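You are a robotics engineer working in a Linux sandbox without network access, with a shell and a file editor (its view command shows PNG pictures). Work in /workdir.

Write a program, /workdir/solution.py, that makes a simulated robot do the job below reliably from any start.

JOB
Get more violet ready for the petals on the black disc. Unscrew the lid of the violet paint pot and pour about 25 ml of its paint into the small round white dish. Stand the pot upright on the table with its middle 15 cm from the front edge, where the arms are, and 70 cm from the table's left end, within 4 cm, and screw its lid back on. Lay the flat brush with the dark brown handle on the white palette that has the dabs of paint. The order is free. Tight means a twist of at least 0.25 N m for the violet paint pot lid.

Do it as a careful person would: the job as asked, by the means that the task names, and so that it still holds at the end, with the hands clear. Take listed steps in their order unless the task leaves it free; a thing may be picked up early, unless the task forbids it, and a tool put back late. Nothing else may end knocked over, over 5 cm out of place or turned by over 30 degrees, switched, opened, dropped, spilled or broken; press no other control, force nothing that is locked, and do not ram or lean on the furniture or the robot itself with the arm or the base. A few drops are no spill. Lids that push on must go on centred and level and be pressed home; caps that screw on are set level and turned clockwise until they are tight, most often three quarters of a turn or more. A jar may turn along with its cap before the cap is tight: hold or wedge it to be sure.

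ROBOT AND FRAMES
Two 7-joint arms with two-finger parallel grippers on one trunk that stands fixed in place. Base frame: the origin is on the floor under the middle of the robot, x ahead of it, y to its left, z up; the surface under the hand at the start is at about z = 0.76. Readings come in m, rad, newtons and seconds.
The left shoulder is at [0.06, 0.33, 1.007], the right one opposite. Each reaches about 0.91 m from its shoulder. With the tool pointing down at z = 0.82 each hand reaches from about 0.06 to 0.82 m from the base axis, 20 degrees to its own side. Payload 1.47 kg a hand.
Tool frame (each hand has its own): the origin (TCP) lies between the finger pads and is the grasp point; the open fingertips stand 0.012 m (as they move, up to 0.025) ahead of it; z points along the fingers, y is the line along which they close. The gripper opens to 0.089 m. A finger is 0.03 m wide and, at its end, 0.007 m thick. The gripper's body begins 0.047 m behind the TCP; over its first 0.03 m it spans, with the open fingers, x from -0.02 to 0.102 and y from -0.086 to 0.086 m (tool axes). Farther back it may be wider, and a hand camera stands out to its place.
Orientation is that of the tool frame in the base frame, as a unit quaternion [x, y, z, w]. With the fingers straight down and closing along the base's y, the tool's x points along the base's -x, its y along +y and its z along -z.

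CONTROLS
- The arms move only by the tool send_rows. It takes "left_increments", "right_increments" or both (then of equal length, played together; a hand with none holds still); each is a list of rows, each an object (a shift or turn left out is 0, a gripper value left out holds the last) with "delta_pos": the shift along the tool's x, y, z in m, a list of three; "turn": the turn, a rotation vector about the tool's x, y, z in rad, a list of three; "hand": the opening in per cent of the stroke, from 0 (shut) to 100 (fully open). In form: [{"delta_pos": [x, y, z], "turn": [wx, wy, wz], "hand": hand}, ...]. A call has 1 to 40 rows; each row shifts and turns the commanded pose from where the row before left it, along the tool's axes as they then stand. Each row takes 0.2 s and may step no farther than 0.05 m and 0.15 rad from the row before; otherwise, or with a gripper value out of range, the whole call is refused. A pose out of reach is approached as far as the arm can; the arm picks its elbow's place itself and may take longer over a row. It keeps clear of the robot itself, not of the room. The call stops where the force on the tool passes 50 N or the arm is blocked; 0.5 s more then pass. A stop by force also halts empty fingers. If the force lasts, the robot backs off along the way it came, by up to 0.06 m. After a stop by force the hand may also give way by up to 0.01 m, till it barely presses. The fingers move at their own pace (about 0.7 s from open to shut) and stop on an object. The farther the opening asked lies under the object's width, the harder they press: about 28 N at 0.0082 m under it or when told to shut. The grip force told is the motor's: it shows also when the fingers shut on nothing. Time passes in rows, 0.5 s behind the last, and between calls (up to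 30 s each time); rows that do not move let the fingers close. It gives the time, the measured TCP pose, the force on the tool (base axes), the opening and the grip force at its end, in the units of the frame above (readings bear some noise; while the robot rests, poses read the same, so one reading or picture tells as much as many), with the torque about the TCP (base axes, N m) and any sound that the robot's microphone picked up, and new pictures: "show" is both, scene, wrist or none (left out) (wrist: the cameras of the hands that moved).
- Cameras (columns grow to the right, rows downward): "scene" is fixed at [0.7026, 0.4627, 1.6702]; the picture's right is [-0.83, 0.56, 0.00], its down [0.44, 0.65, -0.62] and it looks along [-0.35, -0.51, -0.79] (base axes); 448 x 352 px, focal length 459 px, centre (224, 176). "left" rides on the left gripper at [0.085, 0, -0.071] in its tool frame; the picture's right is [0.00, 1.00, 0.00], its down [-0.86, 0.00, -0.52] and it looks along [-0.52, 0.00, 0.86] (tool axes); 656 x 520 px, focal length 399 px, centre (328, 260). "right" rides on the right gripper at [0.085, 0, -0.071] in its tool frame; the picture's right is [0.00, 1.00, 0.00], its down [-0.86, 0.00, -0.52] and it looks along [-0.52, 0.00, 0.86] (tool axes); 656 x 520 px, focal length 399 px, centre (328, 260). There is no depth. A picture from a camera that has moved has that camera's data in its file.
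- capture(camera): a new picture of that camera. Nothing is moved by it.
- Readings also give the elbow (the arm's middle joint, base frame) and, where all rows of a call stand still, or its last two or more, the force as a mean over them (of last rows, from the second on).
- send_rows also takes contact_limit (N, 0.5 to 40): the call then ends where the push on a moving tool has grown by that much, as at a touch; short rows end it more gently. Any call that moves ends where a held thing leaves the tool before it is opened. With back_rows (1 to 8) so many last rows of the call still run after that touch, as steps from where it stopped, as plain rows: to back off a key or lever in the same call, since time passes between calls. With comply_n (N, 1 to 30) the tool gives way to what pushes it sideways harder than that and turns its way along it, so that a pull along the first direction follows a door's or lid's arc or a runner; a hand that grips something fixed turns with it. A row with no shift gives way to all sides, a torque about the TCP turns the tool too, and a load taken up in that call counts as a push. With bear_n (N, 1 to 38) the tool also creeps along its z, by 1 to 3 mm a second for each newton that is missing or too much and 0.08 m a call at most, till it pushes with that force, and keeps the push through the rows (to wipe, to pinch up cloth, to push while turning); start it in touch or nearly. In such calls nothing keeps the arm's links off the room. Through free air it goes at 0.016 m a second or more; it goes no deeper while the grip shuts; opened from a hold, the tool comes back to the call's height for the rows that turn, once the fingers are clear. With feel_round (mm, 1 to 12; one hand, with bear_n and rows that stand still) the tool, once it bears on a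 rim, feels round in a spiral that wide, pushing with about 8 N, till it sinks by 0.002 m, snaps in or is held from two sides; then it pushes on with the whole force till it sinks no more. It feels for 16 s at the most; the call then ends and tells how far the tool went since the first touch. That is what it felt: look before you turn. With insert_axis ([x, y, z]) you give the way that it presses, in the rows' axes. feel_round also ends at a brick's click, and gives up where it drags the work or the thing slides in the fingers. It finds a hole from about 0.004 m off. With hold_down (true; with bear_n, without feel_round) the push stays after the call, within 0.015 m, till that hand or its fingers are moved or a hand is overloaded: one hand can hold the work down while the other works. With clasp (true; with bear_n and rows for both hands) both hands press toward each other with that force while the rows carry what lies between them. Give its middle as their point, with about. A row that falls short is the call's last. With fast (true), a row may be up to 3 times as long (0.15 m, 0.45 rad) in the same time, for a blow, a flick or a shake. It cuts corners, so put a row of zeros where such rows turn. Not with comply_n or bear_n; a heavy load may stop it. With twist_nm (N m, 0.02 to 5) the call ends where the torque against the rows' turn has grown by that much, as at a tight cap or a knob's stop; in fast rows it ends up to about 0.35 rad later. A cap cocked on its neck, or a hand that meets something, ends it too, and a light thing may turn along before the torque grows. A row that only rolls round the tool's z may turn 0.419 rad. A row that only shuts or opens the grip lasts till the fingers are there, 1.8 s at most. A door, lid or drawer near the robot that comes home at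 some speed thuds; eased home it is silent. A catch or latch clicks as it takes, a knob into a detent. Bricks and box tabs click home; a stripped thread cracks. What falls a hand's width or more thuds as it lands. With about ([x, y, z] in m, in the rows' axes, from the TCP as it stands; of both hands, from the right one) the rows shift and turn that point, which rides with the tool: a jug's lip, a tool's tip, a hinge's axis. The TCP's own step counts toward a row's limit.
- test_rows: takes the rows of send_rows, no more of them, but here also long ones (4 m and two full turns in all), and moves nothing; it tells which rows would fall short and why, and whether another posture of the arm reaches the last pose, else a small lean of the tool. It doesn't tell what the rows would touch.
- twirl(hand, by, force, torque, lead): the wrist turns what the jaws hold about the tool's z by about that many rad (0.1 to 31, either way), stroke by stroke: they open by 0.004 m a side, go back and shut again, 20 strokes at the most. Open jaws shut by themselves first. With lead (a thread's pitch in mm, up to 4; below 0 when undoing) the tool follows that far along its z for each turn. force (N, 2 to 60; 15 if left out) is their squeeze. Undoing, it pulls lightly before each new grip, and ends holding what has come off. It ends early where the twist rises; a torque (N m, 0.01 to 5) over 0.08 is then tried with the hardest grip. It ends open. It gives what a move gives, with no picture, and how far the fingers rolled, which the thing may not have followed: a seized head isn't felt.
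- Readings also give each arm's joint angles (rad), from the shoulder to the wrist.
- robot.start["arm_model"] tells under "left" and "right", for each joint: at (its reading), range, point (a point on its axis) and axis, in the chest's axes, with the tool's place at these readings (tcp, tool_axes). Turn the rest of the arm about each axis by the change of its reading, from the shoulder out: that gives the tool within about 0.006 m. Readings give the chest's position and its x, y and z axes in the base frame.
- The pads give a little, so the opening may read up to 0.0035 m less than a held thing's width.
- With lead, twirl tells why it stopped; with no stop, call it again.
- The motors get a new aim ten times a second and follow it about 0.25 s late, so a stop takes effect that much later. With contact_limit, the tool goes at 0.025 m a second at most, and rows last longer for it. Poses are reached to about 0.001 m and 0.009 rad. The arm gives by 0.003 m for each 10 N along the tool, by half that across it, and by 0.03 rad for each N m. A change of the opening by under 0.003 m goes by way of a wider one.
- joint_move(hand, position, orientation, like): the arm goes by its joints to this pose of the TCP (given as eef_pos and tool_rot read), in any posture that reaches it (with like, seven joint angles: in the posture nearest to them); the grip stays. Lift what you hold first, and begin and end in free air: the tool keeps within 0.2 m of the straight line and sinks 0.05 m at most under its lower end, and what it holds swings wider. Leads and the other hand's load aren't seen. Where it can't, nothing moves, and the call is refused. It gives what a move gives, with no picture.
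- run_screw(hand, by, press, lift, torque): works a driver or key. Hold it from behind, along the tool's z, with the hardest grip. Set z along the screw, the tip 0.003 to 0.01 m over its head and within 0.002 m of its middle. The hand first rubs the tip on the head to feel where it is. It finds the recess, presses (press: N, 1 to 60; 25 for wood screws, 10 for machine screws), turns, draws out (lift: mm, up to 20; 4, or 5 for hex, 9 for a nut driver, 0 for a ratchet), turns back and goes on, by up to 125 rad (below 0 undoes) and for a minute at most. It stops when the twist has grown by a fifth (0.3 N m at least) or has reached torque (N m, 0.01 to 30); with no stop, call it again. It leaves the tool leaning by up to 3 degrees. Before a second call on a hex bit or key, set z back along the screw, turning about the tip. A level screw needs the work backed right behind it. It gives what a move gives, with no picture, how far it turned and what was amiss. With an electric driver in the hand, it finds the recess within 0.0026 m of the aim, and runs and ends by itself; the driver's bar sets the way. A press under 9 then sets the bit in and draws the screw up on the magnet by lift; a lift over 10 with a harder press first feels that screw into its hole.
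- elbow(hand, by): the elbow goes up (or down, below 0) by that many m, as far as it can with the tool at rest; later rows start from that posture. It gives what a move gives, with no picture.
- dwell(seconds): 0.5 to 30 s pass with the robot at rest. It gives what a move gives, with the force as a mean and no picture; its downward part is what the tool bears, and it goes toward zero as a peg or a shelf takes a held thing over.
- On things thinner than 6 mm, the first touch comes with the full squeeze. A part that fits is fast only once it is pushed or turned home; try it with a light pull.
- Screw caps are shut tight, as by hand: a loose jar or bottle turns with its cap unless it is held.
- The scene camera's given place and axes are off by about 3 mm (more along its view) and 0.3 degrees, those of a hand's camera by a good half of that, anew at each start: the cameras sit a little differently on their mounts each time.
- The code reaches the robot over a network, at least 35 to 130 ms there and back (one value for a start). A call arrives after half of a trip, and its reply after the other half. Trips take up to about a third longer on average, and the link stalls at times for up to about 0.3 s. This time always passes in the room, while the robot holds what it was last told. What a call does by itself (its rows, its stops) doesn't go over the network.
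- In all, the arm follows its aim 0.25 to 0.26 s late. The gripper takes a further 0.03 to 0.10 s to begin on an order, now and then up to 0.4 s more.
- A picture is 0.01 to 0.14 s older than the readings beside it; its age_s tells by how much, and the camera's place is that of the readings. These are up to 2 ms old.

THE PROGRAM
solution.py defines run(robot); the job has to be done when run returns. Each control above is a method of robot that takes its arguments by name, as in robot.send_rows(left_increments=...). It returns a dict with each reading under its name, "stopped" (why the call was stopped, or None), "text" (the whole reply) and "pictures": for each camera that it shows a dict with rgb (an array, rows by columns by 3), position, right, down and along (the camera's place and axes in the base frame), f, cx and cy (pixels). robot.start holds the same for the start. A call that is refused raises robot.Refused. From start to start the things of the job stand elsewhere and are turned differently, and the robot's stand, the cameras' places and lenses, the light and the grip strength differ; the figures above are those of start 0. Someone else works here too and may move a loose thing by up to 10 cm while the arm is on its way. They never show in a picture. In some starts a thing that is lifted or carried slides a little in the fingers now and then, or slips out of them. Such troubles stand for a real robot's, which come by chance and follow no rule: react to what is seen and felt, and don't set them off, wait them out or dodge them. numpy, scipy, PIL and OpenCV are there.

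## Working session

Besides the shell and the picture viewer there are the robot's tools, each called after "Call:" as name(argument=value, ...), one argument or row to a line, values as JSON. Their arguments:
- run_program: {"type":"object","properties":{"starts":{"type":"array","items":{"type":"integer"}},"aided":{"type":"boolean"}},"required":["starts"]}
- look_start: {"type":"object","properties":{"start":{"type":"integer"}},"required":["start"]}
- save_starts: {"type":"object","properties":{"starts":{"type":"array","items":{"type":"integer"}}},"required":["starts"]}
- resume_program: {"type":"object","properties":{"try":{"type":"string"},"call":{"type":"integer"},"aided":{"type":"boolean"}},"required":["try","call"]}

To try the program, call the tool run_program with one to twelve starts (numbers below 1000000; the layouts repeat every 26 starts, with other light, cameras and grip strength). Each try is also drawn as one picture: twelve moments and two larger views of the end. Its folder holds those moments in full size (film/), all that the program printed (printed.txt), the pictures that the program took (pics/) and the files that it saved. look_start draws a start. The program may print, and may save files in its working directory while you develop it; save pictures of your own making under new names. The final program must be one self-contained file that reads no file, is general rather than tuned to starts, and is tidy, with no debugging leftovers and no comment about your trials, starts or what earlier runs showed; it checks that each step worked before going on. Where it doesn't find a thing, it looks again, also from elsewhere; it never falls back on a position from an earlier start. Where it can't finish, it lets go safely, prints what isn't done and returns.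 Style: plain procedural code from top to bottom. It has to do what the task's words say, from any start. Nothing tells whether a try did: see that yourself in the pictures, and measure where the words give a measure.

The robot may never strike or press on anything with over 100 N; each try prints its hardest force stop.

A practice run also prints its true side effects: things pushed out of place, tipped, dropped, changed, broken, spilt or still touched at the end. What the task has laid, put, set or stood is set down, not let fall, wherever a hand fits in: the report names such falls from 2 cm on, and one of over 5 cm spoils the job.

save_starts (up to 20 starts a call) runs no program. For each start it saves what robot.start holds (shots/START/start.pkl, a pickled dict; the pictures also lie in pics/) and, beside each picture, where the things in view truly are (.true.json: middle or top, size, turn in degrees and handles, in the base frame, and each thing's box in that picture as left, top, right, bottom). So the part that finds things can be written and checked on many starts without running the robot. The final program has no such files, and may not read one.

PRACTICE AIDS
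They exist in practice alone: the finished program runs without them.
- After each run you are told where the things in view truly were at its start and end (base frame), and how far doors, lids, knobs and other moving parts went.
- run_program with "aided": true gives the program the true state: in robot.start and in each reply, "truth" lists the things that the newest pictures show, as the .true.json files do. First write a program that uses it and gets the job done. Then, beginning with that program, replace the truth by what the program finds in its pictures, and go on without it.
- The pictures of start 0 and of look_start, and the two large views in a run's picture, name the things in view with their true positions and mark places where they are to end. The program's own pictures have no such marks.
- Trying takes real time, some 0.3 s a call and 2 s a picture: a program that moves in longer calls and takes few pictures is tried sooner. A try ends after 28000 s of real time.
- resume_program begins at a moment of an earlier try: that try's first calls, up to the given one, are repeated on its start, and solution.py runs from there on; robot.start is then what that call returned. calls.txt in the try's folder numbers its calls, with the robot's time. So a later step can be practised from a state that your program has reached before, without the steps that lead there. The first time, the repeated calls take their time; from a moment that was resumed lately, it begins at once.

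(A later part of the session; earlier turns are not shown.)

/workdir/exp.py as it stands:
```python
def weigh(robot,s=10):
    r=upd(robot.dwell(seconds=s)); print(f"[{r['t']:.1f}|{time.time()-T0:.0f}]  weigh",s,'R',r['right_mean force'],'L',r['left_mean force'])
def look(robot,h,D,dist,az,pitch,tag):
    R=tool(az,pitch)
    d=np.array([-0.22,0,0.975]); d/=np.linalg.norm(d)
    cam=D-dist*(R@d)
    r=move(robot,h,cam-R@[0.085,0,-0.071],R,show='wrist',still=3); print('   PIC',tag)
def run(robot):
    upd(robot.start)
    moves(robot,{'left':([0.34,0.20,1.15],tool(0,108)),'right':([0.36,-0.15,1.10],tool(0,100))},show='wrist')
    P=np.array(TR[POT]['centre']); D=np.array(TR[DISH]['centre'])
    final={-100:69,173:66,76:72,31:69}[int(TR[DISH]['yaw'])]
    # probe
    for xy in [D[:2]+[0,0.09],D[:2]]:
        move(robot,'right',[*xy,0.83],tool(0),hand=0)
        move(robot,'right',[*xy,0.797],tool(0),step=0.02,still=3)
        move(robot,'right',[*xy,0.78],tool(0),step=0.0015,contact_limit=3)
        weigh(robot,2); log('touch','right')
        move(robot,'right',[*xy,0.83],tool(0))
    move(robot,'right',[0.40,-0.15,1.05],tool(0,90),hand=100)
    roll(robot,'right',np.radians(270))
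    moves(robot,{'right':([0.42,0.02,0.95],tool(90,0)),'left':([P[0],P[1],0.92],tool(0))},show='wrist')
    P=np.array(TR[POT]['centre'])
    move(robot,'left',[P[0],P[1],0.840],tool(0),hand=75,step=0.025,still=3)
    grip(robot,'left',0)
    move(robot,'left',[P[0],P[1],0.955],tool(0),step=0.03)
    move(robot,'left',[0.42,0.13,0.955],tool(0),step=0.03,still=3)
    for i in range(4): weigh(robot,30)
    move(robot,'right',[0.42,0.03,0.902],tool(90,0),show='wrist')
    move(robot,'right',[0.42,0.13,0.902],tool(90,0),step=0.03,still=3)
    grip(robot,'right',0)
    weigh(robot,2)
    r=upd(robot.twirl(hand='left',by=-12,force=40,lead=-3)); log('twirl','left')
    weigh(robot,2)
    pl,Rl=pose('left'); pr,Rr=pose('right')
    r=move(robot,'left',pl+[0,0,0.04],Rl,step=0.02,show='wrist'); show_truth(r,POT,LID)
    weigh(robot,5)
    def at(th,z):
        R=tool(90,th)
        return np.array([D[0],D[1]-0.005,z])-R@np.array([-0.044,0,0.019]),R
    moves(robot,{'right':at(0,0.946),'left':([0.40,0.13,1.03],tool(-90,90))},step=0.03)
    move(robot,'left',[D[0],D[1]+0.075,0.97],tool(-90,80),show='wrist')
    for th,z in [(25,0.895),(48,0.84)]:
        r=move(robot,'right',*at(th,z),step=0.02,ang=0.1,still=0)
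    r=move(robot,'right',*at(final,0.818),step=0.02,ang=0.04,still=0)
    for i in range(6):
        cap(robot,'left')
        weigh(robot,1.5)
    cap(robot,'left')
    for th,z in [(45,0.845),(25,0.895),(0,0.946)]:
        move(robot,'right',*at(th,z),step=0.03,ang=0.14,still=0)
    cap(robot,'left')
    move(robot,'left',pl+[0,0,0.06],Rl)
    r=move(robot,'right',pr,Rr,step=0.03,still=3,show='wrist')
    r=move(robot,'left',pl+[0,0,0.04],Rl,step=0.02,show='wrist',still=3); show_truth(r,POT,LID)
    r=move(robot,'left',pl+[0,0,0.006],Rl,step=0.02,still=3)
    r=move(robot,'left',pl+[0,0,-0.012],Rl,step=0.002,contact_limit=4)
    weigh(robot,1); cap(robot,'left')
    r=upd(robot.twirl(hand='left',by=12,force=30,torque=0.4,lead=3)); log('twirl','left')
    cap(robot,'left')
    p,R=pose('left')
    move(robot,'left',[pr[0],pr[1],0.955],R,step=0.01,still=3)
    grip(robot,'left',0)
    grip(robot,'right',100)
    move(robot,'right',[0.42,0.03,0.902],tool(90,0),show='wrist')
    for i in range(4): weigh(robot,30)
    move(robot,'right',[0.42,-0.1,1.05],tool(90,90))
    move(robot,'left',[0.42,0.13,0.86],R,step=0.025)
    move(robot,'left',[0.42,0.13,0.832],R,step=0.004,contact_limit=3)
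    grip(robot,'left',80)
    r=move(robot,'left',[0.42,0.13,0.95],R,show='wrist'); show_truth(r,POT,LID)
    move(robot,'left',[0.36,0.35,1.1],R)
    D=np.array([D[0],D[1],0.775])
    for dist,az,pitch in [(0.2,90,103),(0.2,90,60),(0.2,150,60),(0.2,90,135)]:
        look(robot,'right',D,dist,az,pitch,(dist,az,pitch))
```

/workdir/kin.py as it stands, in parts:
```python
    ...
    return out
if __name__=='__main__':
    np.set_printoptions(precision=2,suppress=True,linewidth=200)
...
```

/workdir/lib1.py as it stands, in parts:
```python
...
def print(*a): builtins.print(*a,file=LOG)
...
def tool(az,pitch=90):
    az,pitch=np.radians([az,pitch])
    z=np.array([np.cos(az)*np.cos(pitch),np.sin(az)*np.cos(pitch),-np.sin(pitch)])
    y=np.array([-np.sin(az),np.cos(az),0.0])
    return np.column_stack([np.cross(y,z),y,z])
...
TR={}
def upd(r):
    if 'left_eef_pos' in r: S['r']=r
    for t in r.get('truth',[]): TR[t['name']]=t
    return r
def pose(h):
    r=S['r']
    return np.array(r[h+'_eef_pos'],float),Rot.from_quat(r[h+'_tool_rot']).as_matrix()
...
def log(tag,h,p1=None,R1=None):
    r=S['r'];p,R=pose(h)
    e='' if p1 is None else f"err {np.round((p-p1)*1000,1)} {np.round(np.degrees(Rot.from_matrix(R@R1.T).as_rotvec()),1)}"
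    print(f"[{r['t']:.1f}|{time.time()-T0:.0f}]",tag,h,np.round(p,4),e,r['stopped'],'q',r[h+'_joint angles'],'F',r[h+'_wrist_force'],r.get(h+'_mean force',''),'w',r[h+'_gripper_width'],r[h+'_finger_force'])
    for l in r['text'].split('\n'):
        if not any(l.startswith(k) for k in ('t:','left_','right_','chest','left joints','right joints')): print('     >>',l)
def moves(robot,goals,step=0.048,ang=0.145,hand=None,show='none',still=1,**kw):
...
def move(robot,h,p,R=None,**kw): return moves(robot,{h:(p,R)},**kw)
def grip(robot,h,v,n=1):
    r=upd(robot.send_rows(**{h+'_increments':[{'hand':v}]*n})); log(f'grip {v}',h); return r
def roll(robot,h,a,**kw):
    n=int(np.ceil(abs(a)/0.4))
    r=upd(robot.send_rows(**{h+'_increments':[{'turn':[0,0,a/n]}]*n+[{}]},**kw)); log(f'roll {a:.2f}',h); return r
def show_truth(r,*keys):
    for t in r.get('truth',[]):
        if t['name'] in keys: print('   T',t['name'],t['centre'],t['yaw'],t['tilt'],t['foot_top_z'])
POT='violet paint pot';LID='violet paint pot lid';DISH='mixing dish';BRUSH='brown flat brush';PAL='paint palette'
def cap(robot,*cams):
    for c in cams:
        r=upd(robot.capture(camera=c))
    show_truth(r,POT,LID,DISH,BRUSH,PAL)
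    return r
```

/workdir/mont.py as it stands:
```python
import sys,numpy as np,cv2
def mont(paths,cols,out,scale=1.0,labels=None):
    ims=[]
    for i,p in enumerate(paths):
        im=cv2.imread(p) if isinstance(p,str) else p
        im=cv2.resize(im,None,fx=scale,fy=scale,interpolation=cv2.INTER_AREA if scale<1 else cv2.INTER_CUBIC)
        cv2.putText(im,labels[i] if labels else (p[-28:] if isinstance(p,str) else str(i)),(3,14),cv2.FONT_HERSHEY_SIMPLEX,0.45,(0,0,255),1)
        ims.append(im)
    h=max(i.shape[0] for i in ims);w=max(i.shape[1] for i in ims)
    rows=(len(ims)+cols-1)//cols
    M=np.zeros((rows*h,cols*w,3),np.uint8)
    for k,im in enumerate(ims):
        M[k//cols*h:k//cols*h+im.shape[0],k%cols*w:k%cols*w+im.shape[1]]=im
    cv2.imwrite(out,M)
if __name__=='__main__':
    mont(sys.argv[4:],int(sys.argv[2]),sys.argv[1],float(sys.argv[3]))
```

View /workdir/v/a.png

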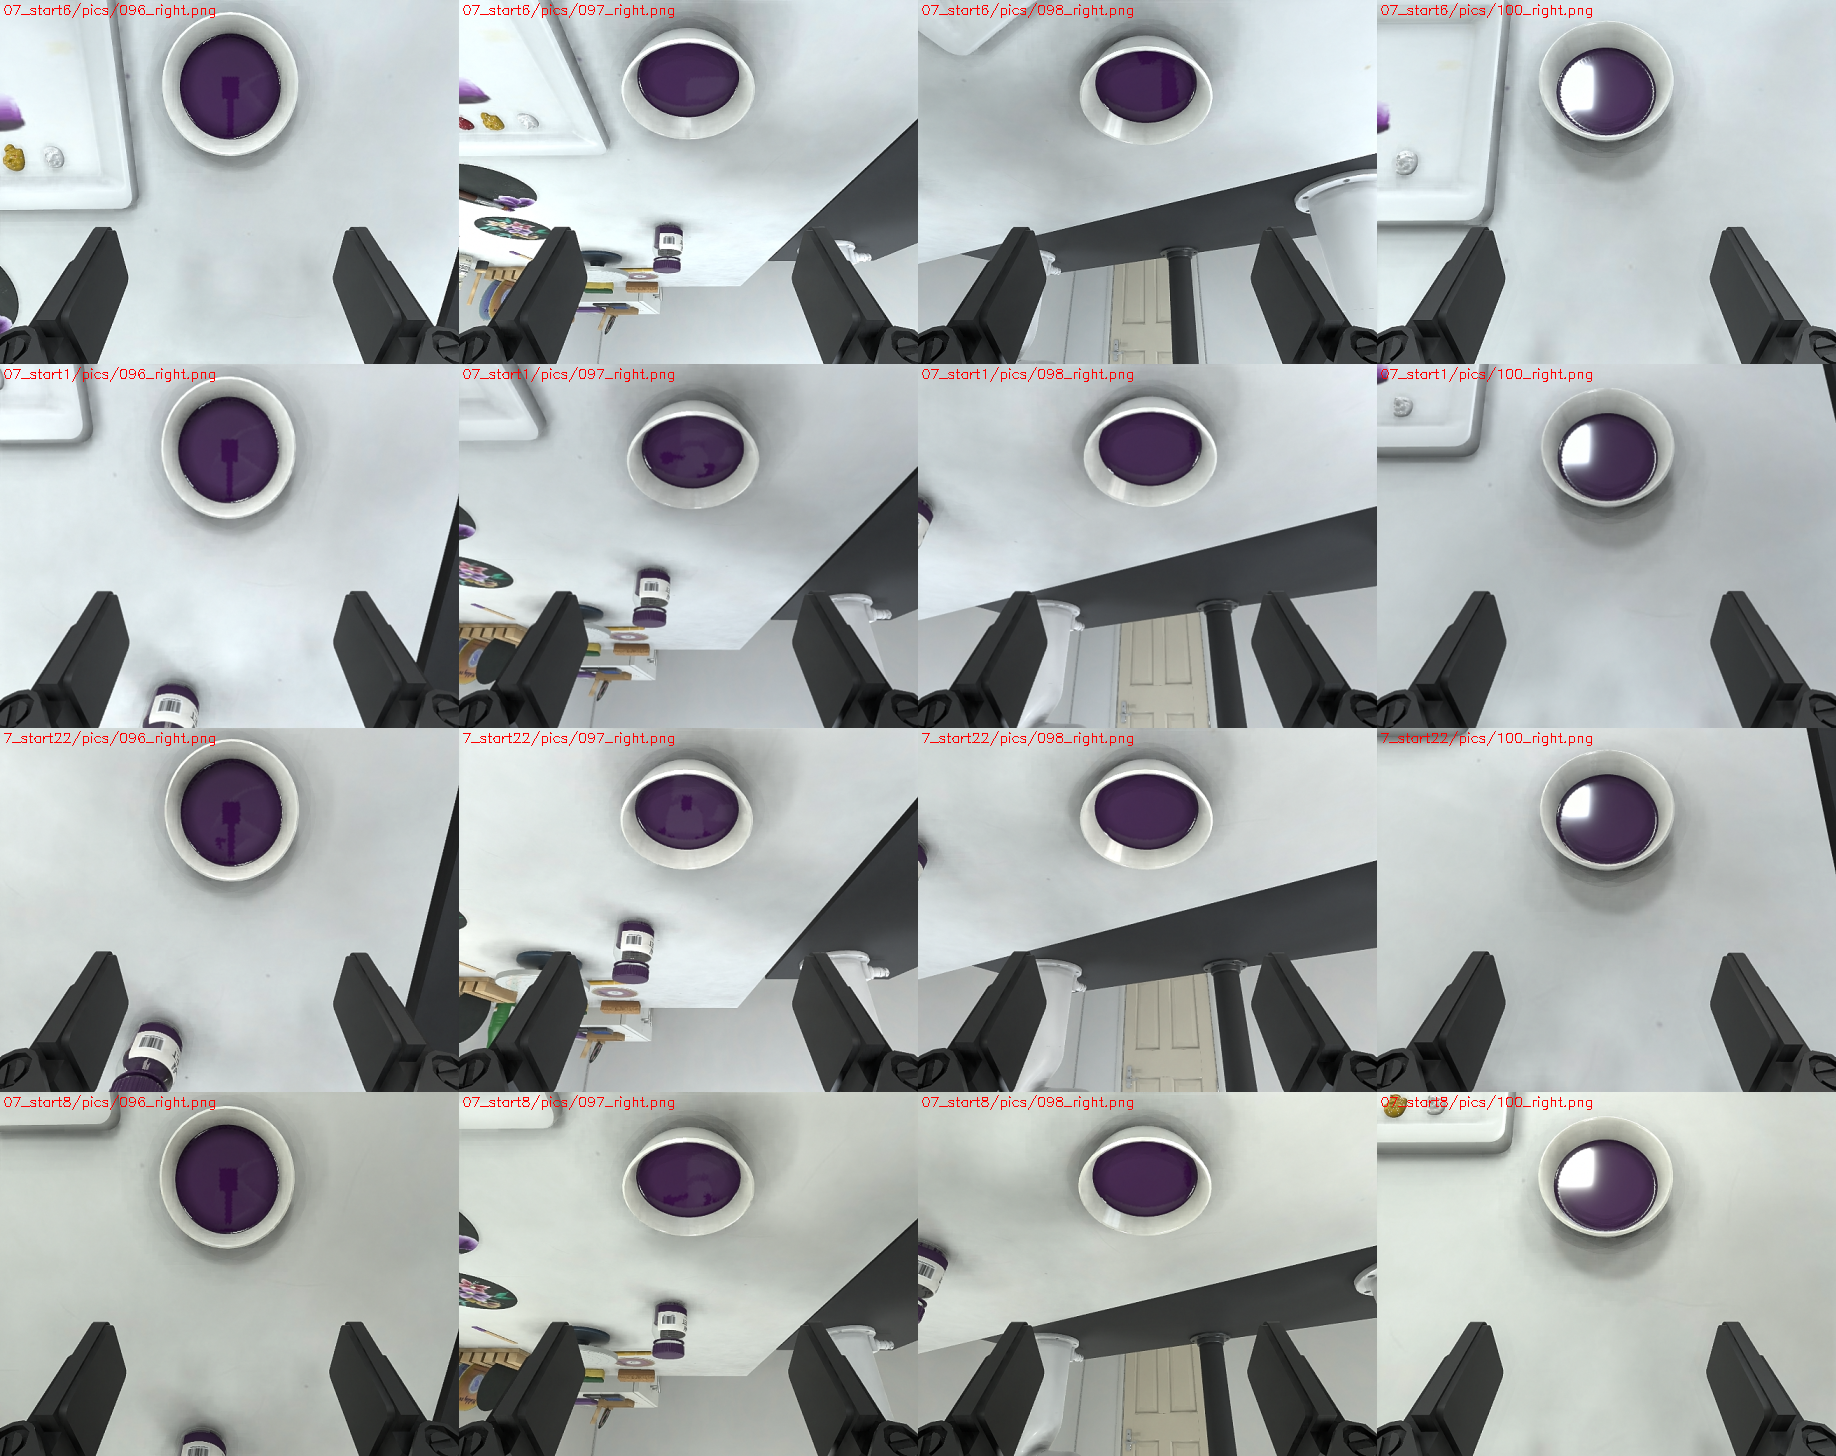

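```bash
cd /workdir; cat lib0.py | head -40; cat runs/007_start1/pics/096_right.json | head -c 900; echo; for s in 8 22; do grep -E "weigh 1.5" runs/007_start$s/log.txt | cut -c1-60; done
python3 - <<'E'
import cv2,numpy as np
ims=[]
for s in (6,1,8):
    row=[]
    for k in ('096','097','100'):
        im=cv2.imread(f'runs/007_start{s}/pics/{k}_right.png')
        row.append(cv2.resize(im[5:240,210:450],None,fx=2.4,fy=2.4,interpolation=cv2.INTER_CUBIC))
    ims.append(np.hstack(row))
cv2.imwrite('v/a.png',np.vstack(ims[:2]))
E
```

```text
import numpy as np, cv2, time
from scipy.spatial.transform import Rotation as Rot
def rz(a): return Rot.from_rotvec([0,0,a]).as_matrix()
def tool(az,pitch,roll=0.0):
    az,pitch,roll=np.radians([az,pitch,roll])
    z=np.array([np.cos(az)*np.cos(pitch),np.sin(az)*np.cos(pitch),-np.sin(pitch)])
    y=np.array([-np.sin(az),np.cos(az),0.0])
    return np.column_stack([np.cross(y,z),y,z])@rz(roll)
S={}
def upd(r):
    S['r']=r
    return r
def pose(h):
    r=S['r']
    return np.array(r[h+'_eef_pos'],float),Rot.from_quat(r[h+'_tool_rot']).as_matrix()
def mkrows(p0,R0,p1,R1,n,hand=None):
    w=Rot.from_matrix(R0.T@R1).as_rotvec()
    rows=[];R=R0
    for k in range(n):
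        d={'delta_pos':(R.T@(p1-p0)/n).tolist(),'turn':(w/n).tolist()}
        if hand is not None: d['hand']=hand
        rows.append(d); R=R@Rot.from_rotvec(w/n).as_matrix()
    return rows
def move(robot,h,p1,R1=None,step=0.04,ang=0.13,hand=None,show='none',**kw):
    p0,R0=pose(h); p1=np.array(p1,float)
    if R1 is None: R1=R0
    a=np.linalg.norm(Rot.from_matrix(R0.T@R1).as_rotvec())
    n=int(max(1,np.ceil(np.linalg.norm(p1-p0)/step),np.ceil(a/ang)))
    rows=mkrows(p0,R0,p1,R1,n,hand)
    for i in range(0,n,40):
        r=upd(robot.send_rows(**{h+'_increments':rows[i:i+40]},show=show if i+40>=n else 'none',**kw))
        if r['stopped']: break
    p,R=pose(h)
    print('move',h,np.round(p1,4),'err mm',np.round((p-p1)*1000,1),'deg',np.round(np.degrees(Rot.from_matrix(R@R1.T).as_rotvec()),2),r['stopped'],'q',r[h+'_joint angles'],'F',r[h+'_wrist_force'],'w',r[h+'_gripper_width'],'t',r['t'])
    return r
def grip(robot,h,v,n=1):
    r=upd(robot.send_rows(**{h+'_increments':[{'hand':v}]*n}))
    print('grip',h,v,r[h+'_gripper_width'],r[h+'_finger_force'],r['stopped'],r['left_wrist_force'],r['right_wrist_force'])
    return r
def truth(r,name):
{"position": [0.3647, -0.0999, 0.9753], "right": [-1.0, 0.0005, 0.0015], "down": [0.0009, 0.9484, 0.3169], "along": [-0.0013, 0.3169, -0.9484], "f": 398.8, "cx": 328.0, "cy": 260.0, "age_s": 0.024}
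[213.1|355]  weigh 1.5 R [-0.03, -0.04, -0.96] L [0.07, 0.01
[215.3|377]  weigh 1.5 R [0.09, 0.05, -0.64] L [-0.12, 0.13,
[217.4|396]  weigh 1.5 R [-0.04, 0.15, -0.54] L [-0.06, 0.16
[219.6|416]  weigh 1.5 R [0.03, 0.09, -0.76] L [-0.12, -0.17
[221.7|433]  weigh 1.5 R [-0.03, 0.03, -0.76] L [-0.08, 0.0,
[223.8|447]  weigh 1.5 R [0.04, 0.2, -0.67] L [0.16, -0.08, 
[214.8|358]  weigh 1.5 R [-0.04, -0.23, -0.85] L [0.05, 0.13
[217.0|380]  weigh 1.5 R [0.09, 0.17, -0.83] L [0.03, -0.02,
[219.3|402]  weigh 1.5 R [0.02, 0.06, -0.77] L [0.08, 0.23, 
[221.5|422]  weigh 1.5 R [0.14, 0.08, -0.82] L [0.12, -0.06,
[223.8|439]  weigh 1.5 R [0.16, -0.06, -0.79] L [0.16, -0.07
[226.0|456]  weigh 1.5 R [-0.17, 0.13, -0.92] L [0.21, -0.05
```

View /workdir/v/a.png

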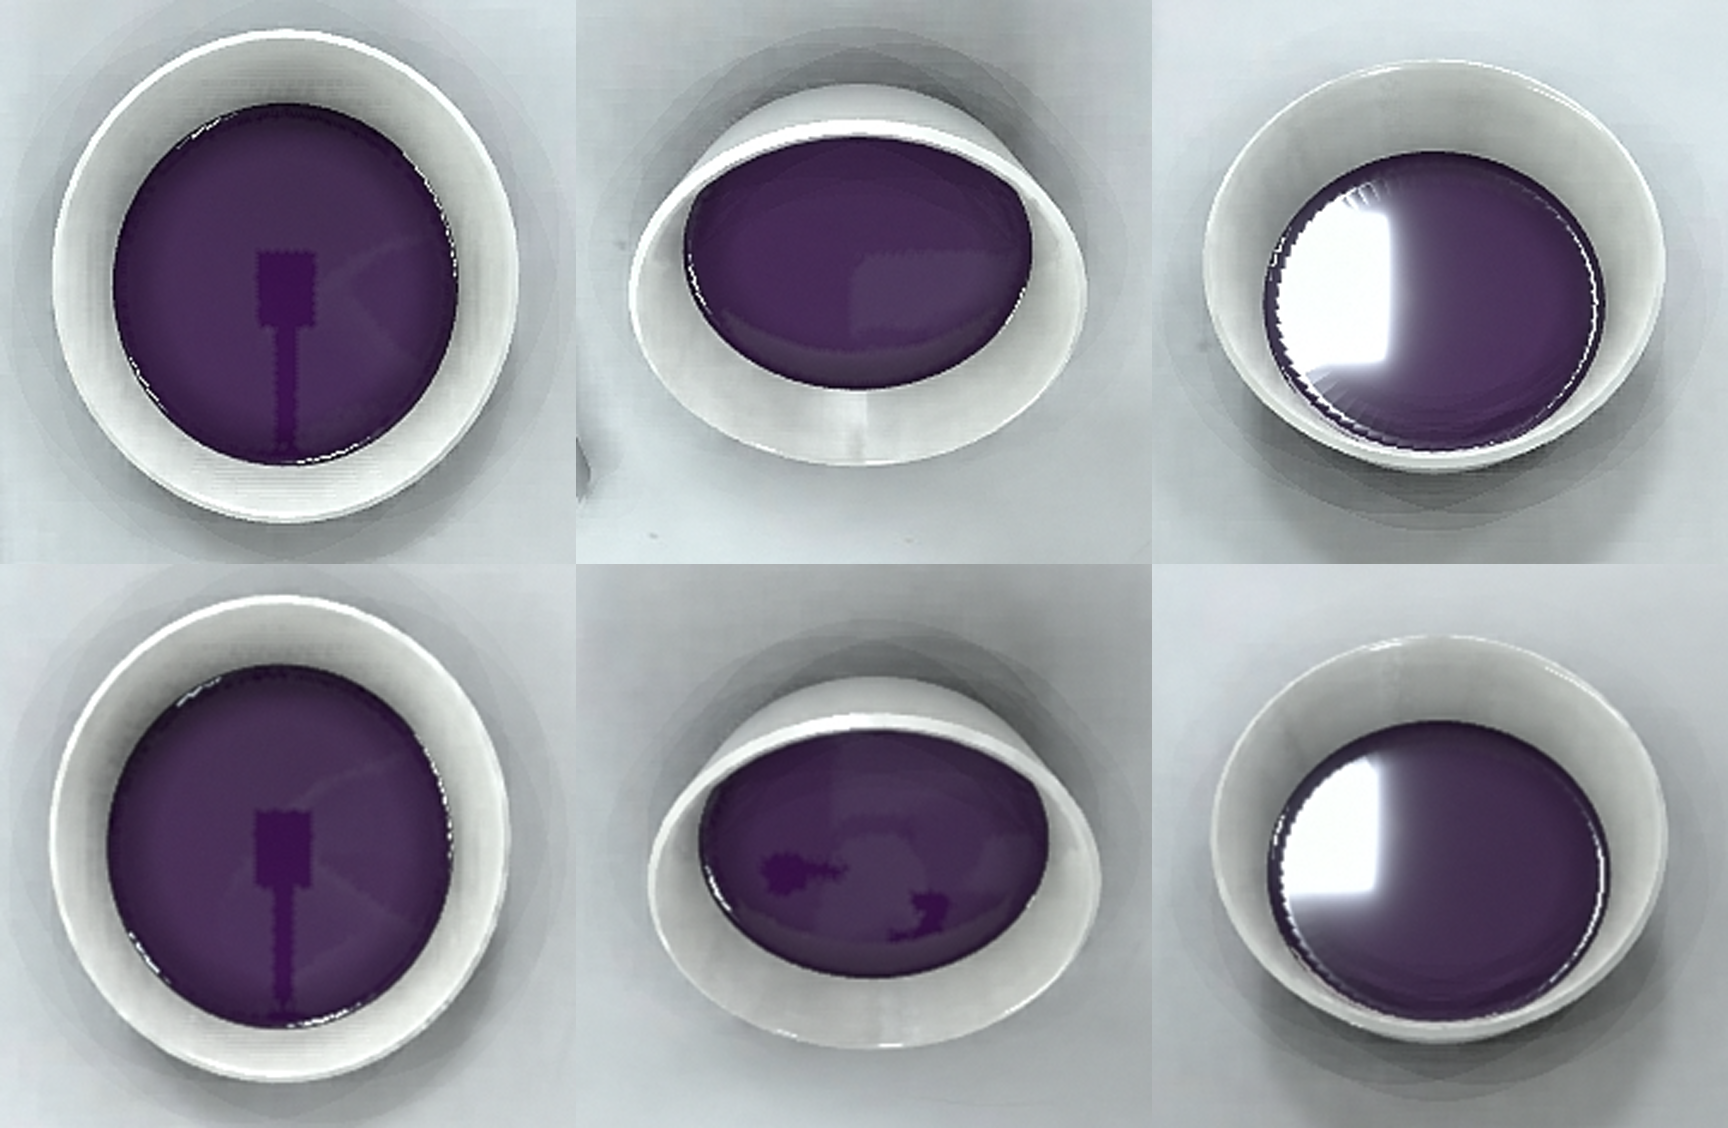

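```bash
cd /workdir; cat > lev.py <<'E'
import cv2,numpy as np,json,glob,sys
from scipy.optimize import least_squares
from scipy.ndimage import map_coordinates,gaussian_filter1d
from scipy.spatial.transform import Rotation as Rot
def load(f):
    c=json.load(open(f[:-4]+'.json')); c={k:(np.array(v,float) if isinstance(v,list) else v) for k,v in c.items()}
    c['rgb']=cv2.imread(f)[:,:,::-1].copy(); return c
def proj(c,P,m=None):
    A=np.array([c['right'],c['down'],c['along']]); q=(P-c['position'])@A.T
    if m is not None: q=(q-m[:3])@Rot.from_rotvec(m[3:]).as_matrix()
    return np.stack([c['cx']+c['f']*q[...,0]/q[...,2],c['cy']+c['f']*q[...,1]/q[...,2]],-1)
def back(c,uv,z,m=None):
    A=np.array([c['right'],c['down'],c['along']])
    d=np.stack([(uv[...,0]-c['cx'])/c['f'],(uv[...,1]-c['cy'])/c['f'],np.ones(uv.shape[:-1])],-1); o=c['position']
    if m is not None: d=d@Rot.from_rotvec(m[3:]).as_matrix().T; o=o+m[:3]@A
    d=d@A
    return o+d*((z-o[2])/d[...,2])[...,None]
def edges(c,C,r0,r1,kind):
    a=np.linspace(0,2*np.pi,120,endpoint=False); rr=np.linspace(r0,r1,121)
    P=np.stack([C[0]+np.cos(a)[:,None]*rr,C[1]+np.sin(a)[:,None]*rr,np.full((120,121),C[2])],-1)
    uv=proj(c,P); g=c['rgb'][:,:,1].astype(float)
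    v=map_coordinates(g,[uv[...,1]-.5,uv[...,0]-.5],order=3)
    d=gaussian_filter1d(v,2,axis=1,order=1)
    out=[]
    for i in range(120):
        if kind=='paint':
            k=np.where(v[i]<80)[0]
            if len(k)==0 or k[-1]>110: continue
            j=k[-1]-3+np.argmax(d[i,max(k[-1]-3,0):k[-1]+8]); out.append(uv[i,j])
        else:
            j=np.argmin(d[i]); 
            if d[i,j]<-1.0: out.append(uv[i,j])
    return np.array(out)
if __name__=='__main__':
  for run in sys.argv[1:]:
    fs=sorted(glob.glob(run+'/pics/*right.png'))[-4:]; cs=[load(f) for f in fs]
    c=cs[0]; rgb=c['rgb'].astype(int); m=((rgb[...,2]-rgb[...,1]>25)&(rgb[...,1]<90)); m[260:]=0; m[:,:200]=0
    ys,xs=np.nonzero(m); C=back(c,np.array([xs.mean()+.5,ys.mean()+.5]),0.772)
    E=[edges(c,C,0.026,0.040,'paint') for c in cs]
    Rm=[edges(c,[C[0],C[1],0.7885],0.039,0.046,'rim') for c in cs]
    # drop the side hidden by the rim
    for i in (1,2,3):
        P=back(cs[i],E[i],C[2]); d=(P[:,:2]-C[:2]); d/=np.linalg.norm(d,axis=1)[:,None]
        t=cs[i]['position'][:2]-C[:2]; t/=np.linalg.norm(t); E[i]=E[i][d@t<0.1]
    def res(x):
        m=x[8:]*[1e-3,1e-3,1e-3,1e-3,1e-3,1e-3]
        r=[]
        for c,e,k in zip(cs,E,Rm):
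            r.append((np.linalg.norm(back(c,e,x[2],m)[:,:2]-x[:2],axis=1)-x[3])/1.5e-4)
            r.append((np.linalg.norm(back(c,k,x[6],m)[:,:2]-x[4:6],axis=1)-x[7])/3e-4)
        r.append(x[8:]/[1.5,1.5,1.5,2.6,2.6,2.6]*3)
        return np.concatenate(r)
    s=least_squares(res,np.r_[C,0.033,C[:2],0.7885,0.042,np.zeros(6)],loss='soft_l1',x_scale=np.r_[[1e-3]*8,[1]*6])
    x=s.x; print(run,'paint z %.4f r %.4f rim z %.4f r %.4f depth %.2f mm; off'%(x[2],x[3],x[6],x[7],(x[6]-x[2])*1e3),np.round((x[:2]-x[4:6])*1e3,2),np.round(x[8:],1),'rms',np.round(np.median(abs(s.fun)),2))
E
python3 lev.py runs/007_start6 runs/007_start1 runs/007_start22 runs/007_start8
```

```text
runs/007_start6 paint z 0.7728 r 0.0339 rim z 0.7878 r 0.0424 depth 15.01 mm; off [-0.01  0.01] [-0.4  0.1  2.1  2.1 -0.1 -0.4] rms 0.29
runs/007_start1 paint z 0.7738 r 0.0343 rim z 0.7878 r 0.0425 depth 13.96 mm; off [ 0.02 -0.02] [-0.9  0.   1.1  2.9  0.1  1.2] rms 0.37
runs/007_start22 paint z 0.7746 r 0.0348 rim z 0.7880 r 0.0426 depth 13.42 mm; off [0.04 0.01] [-0.5  0.7  0.3 -1.9 -0.7 -8.1] rms 0.34
runs/007_start8 paint z 0.7752 r 0.0350 rim z 0.7877 r 0.0425 depth 12.53 mm; off [0.   0.05] [ 1.  -1.6  0.5 -0.2  1.1 -1.8] rms 0.33
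```

```bash
cd /workdir; python3 mont.py v/a.png 4 0.72 $(for s in 0 4 9; do for k in 001_left 002_left 001_right 002_right; do echo runs/006_start$s/pics/$k.png; done; done); ls runs/006_start0/pics | grep -v png | head -50 | tr '\n' ' '; python3 -c "
import json
for t in json.load(open('shots/0/pics/000_scene.true.json'))['things'] if isinstance(json.load(open('shots/0/pics/000_scene.true.json')),dict) else json.load(open('shots/0/pics/000_scene.true.json')): print(t['name'],t.get('centre'),t.get('size'),t.get('yaw'))
"
```

```text
000_left.json 000_right.json 000_scene.json 001_left.json 001_right.json 002_left.json 002_right.json 004_left.json 005_left.json 009_left.json 012_left.json 017_left.json 020_right.json 021_right.json 025_right.json 026_right.json 031_right.json violet paint pot [0.42, 0.25, 0.795] [0.05, 0.05, 0.07] -90.0
mixing dish [0.349, -0.11, 0.774] [0.086, 0.084, 0.029] 146.0
craft table None [1.56, 0.76] -90.0
brown flat brush [0.69, 0.008, 0.765] [0.158, 0.011, 0.009] 121.0
paint palette [0.594, -0.147, 0.765] [0.182, 0.26, 0.011] -89.0
violet paint pot lid [0.42, 0.25, 0.827] [0.044, 0.044, 0.013] -90.0
half-painted disc [0.646, 0.031, 0.761] [0.12, 0.12, 0.001] 12.0
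```

View /workdir/v/a.png

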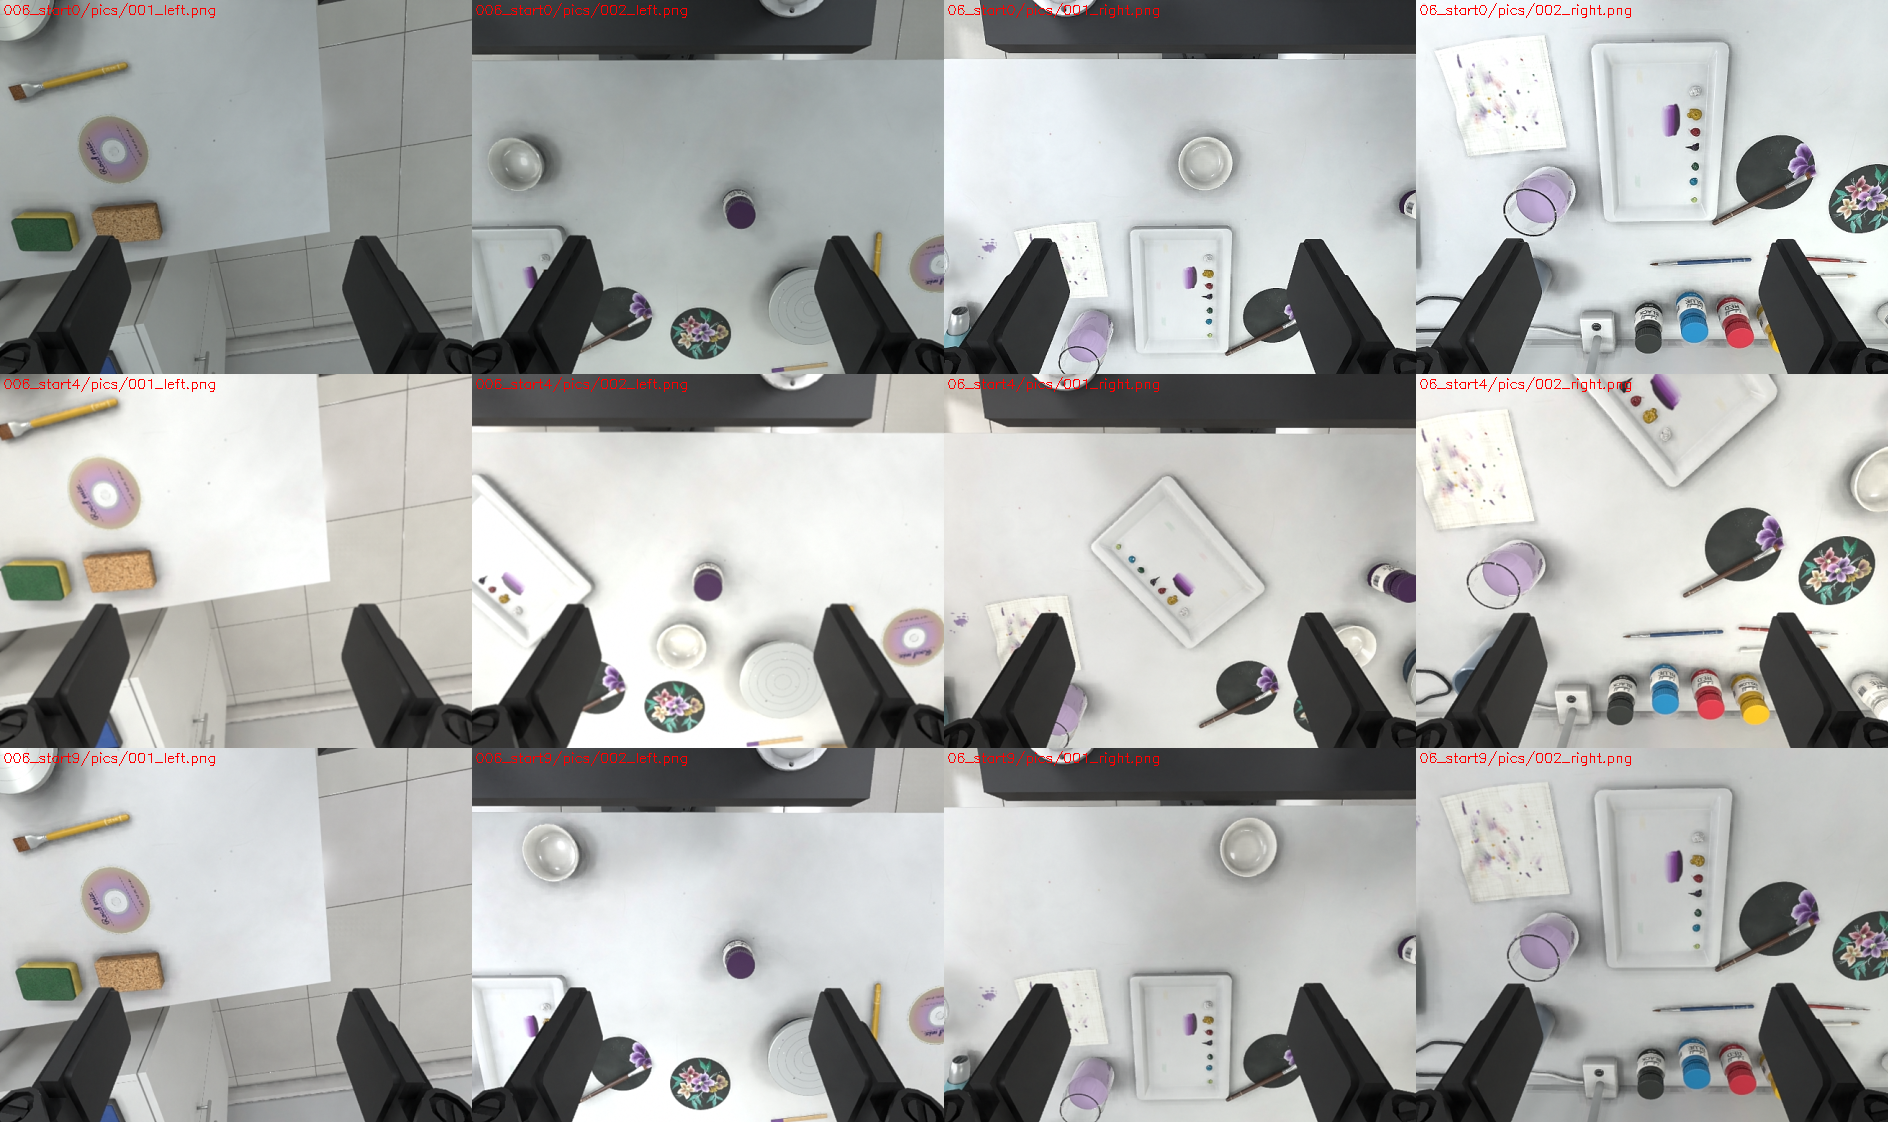

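```bash
cd /workdir; python3 mont.py v/a.png 4 0.72 runs/007_start1/pics/{018_left,033_right,040_left,044_left,048_left,053_left,061_left,066_left,068_right,069_left,074_left,077_left}.png
```

```text
(no output)
```

View /workdir/v/a.png

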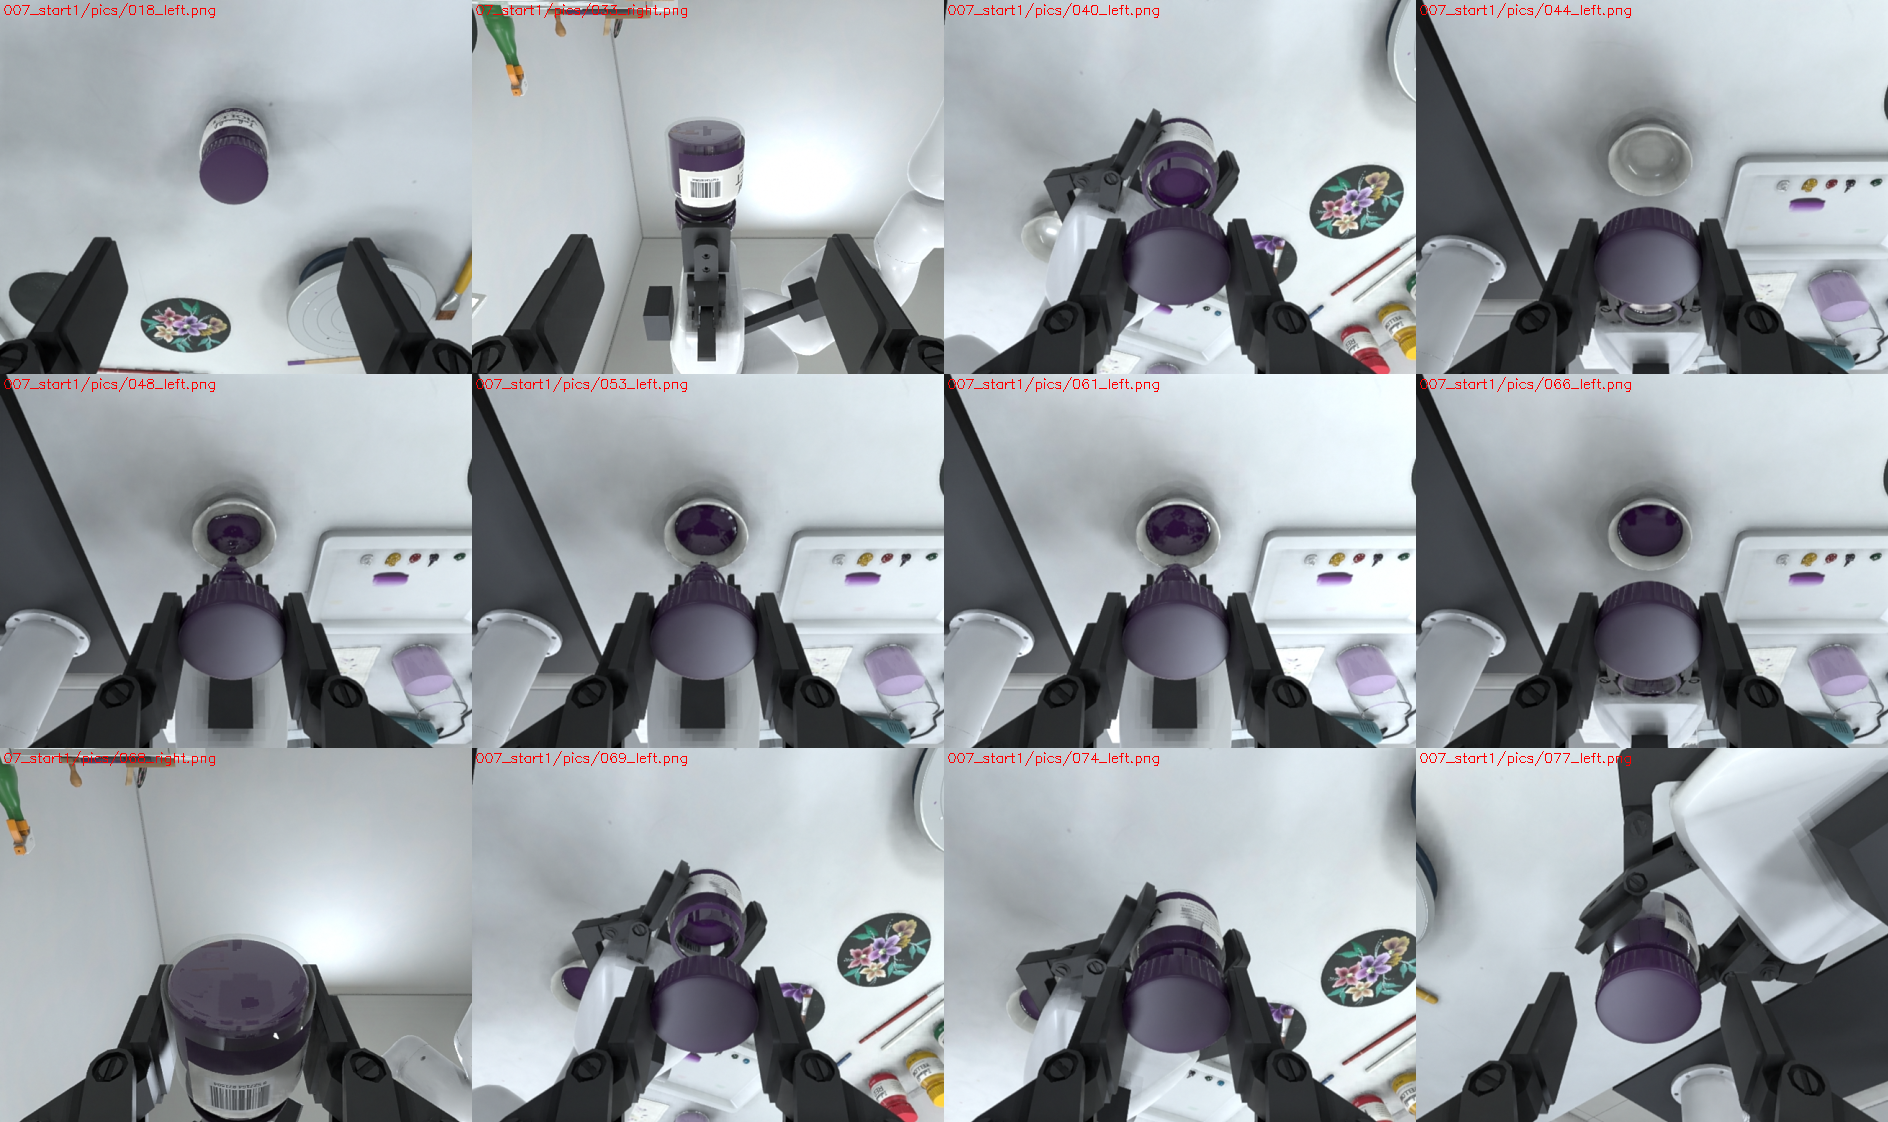

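```bash
cd /workdir; python3 - <<'E'
s=open('exp.py').read()
head=s[:s.index('def run(robot):')]
body='''def run(robot):
    upd(robot.start)
    moves(robot,{'left':([0.34,0.20,1.15],tool(0,108)),'right':([0.36,-0.15,1.10],tool(0,100))},show='wrist')
    P=np.array(TR[POT]['centre']); D=np.array(TR[DISH]['centre'])
    final,off={-100:(60,[0,0]),173:(64,[0.003,0]),76:(68,[0,0.003]),31:(80,[-0.003,-0.003])}[int(TR[DISH]['yaw'])]
    move(robot,'right',[0.40,-0.15,1.05],tool(0,90),hand=100)
    roll(robot,'right',np.radians(270))
    moves(robot,{'right':([0.42,0.02,0.95],tool(90,0)),'left':([P[0],P[1],0.92],tool(0))},show='wrist')
    P=np.array(TR[POT]['centre'])
    move(robot,'left',[P[0],P[1],0.838],tool(0),hand=75,step=0.025,still=3)
    grip(robot,'left',0)
    move(robot,'left',[P[0],P[1],0.953],tool(0),step=0.03)
    move(robot,'left',[0.42,0.13,0.953],tool(0),step=0.03,still=3,show='wrist')
    for i in range(10): weigh(robot,30)
    move(robot,'right',[0.42,0.03,0.902],tool(90,0),show='wrist')
    move(robot,'right',[0.42,0.13,0.902],tool(90,0),step=0.03,still=3)
    grip(robot,'right',0)
    r=upd(robot.twirl(hand='left',by=-12,force=40,lead=-3)); log('twirl','left')
    pl,Rl=pose('left'); pr,Rr=pose('right')
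    r=move(robot,'left',pl+[0,0,0.04],Rl,step=0.02,show='wrist'); cap(robot,'right')
    def at(th,z):
        R=tool(90,th)
        return np.array([D[0],D[1]-0.005,z])-R@np.array([-0.044,0,0.019]),R
    moves(robot,{'right':at(0,0.946),'left':([0.40,0.13,1.03],tool(-90,90))},step=0.03)
    move(robot,'left',[D[0],D[1]+0.06,0.91],tool(-90,75),show='wrist')
    for th,z in [(25,0.895),(48,0.84)]:
        r=move(robot,'right',*at(th,z),step=0.02,ang=0.1,still=0) if th>25 else move(robot,'left',[D[0],D[1]+0.075,0.95],tool(-90,78)) and move(robot,'right',*at(th,z),step=0.02,ang=0.1,still=0)
    r=move(robot,'right',*at(final,0.818),step=0.02,ang=0.04,still=0)
    for i in range(4):
        weigh(robot,1.5)
        cap(robot,'left')
    cap(robot,'right')
    for th,z in [(45,0.845),(25,0.895),(0,0.946)]:
        move(robot,'right',*at(th,z),step=0.03,ang=0.14,still=0)
    cap(robot,'left')
    move(robot,'left',pl+[0,0,0.06],Rl)
    r=move(robot,'right',pr,Rr,step=0.03,still=3,show='wrist')
    off=np.r_[off,0]
    r=move(robot,'left',pl+off+[0,0,0.04],Rl,step=0.02,show='wrist',still=3); show_truth(r,POT,LID)
    r=move(robot,'left',pl+off+[0,0,0.005],Rl,step=0.02,still=3)
    r=upd(robot.send_rows(left_increments=[{}]*3,bear_n=8,feel_round=6,show='wrist')); log('feel','left',pl,Rl); show_truth(r,POT,LID)
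    print(r.keys())
    for i in range(2):
        r=upd(robot.twirl(hand='left',by=12,force=30,torque=0.45,lead=3)); log('twirl','left')
        cap(robot,'left')
    p,R=pose('left')
    move(robot,'left',[pr[0],pr[1],0.953],R,step=0.01,still=3)
    grip(robot,'left',0)
    grip(robot,'right',100)
    move(robot,'right',[0.42,0.03,0.902],tool(90,0),show='wrist')
    move(robot,'right',[0.42,-0.1,1.05],tool(90,90))
    move(robot,'left',[0.42,0.13,0.86],R,step=0.025)
    move(robot,'left',[0.42,0.13,0.830],R,step=0.004,contact_limit=3)
    grip(robot,'left',80)
    r=move(robot,'left',[0.42,0.13,0.92],R,show='wrist'); show_truth(r,POT,LID)
    P=np.array(TR[POT]['centre'])
    move(robot,'left',[P[0],P[1],0.838],R,hand=75,step=0.025,still=3)
    grip(robot,'left',0)
    move(robot,'left',[P[0],P[1],0.9],R,step=0.03,still=3)
    for i in range(14): weigh(robot,30)
    move(robot,'left',[P[0],P[1],0.85],R,step=0.025)
    move(robot,'left',[P[0],P[1],0.830],R,step=0.004,contact_limit=3)
    grip(robot,'left',80)
    move(robot,'left',[0.42,0.13,0.95],R)
    move(robot,'left',[0.36,0.35,1.1],R)
    D=np.array([D[0],D[1],0.775])
    for dist,az,pitch in [(0.2,90,103),(0.2,90,60),(0.2,150,60),(0.2,90,135)]:
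        look(robot,'right',D,dist,az,pitch,(dist,az,pitch))
'''
body=body.replace("move(robot,'left',[D[0],D[1]+0.06,0.91],tool(-90,75),show='wrist')","move(robot,'left',[D[0],D[1]+0.075,0.97],tool(-90,80),show='wrist')")
body=body.replace(" if th>25 else move(robot,'left',[D[0],D[1]+0.075,0.95],tool(-90,78)) and move(robot,'right',*at(th,z),step=0.02,ang=0.1,still=0)","")
open('exp.py','w').write(head+body)
E
cat lib1.py exp.py > solution.py; python3 -c "import ast;ast.parse(open('solution.py').read())"
```

```text
(no output)
```

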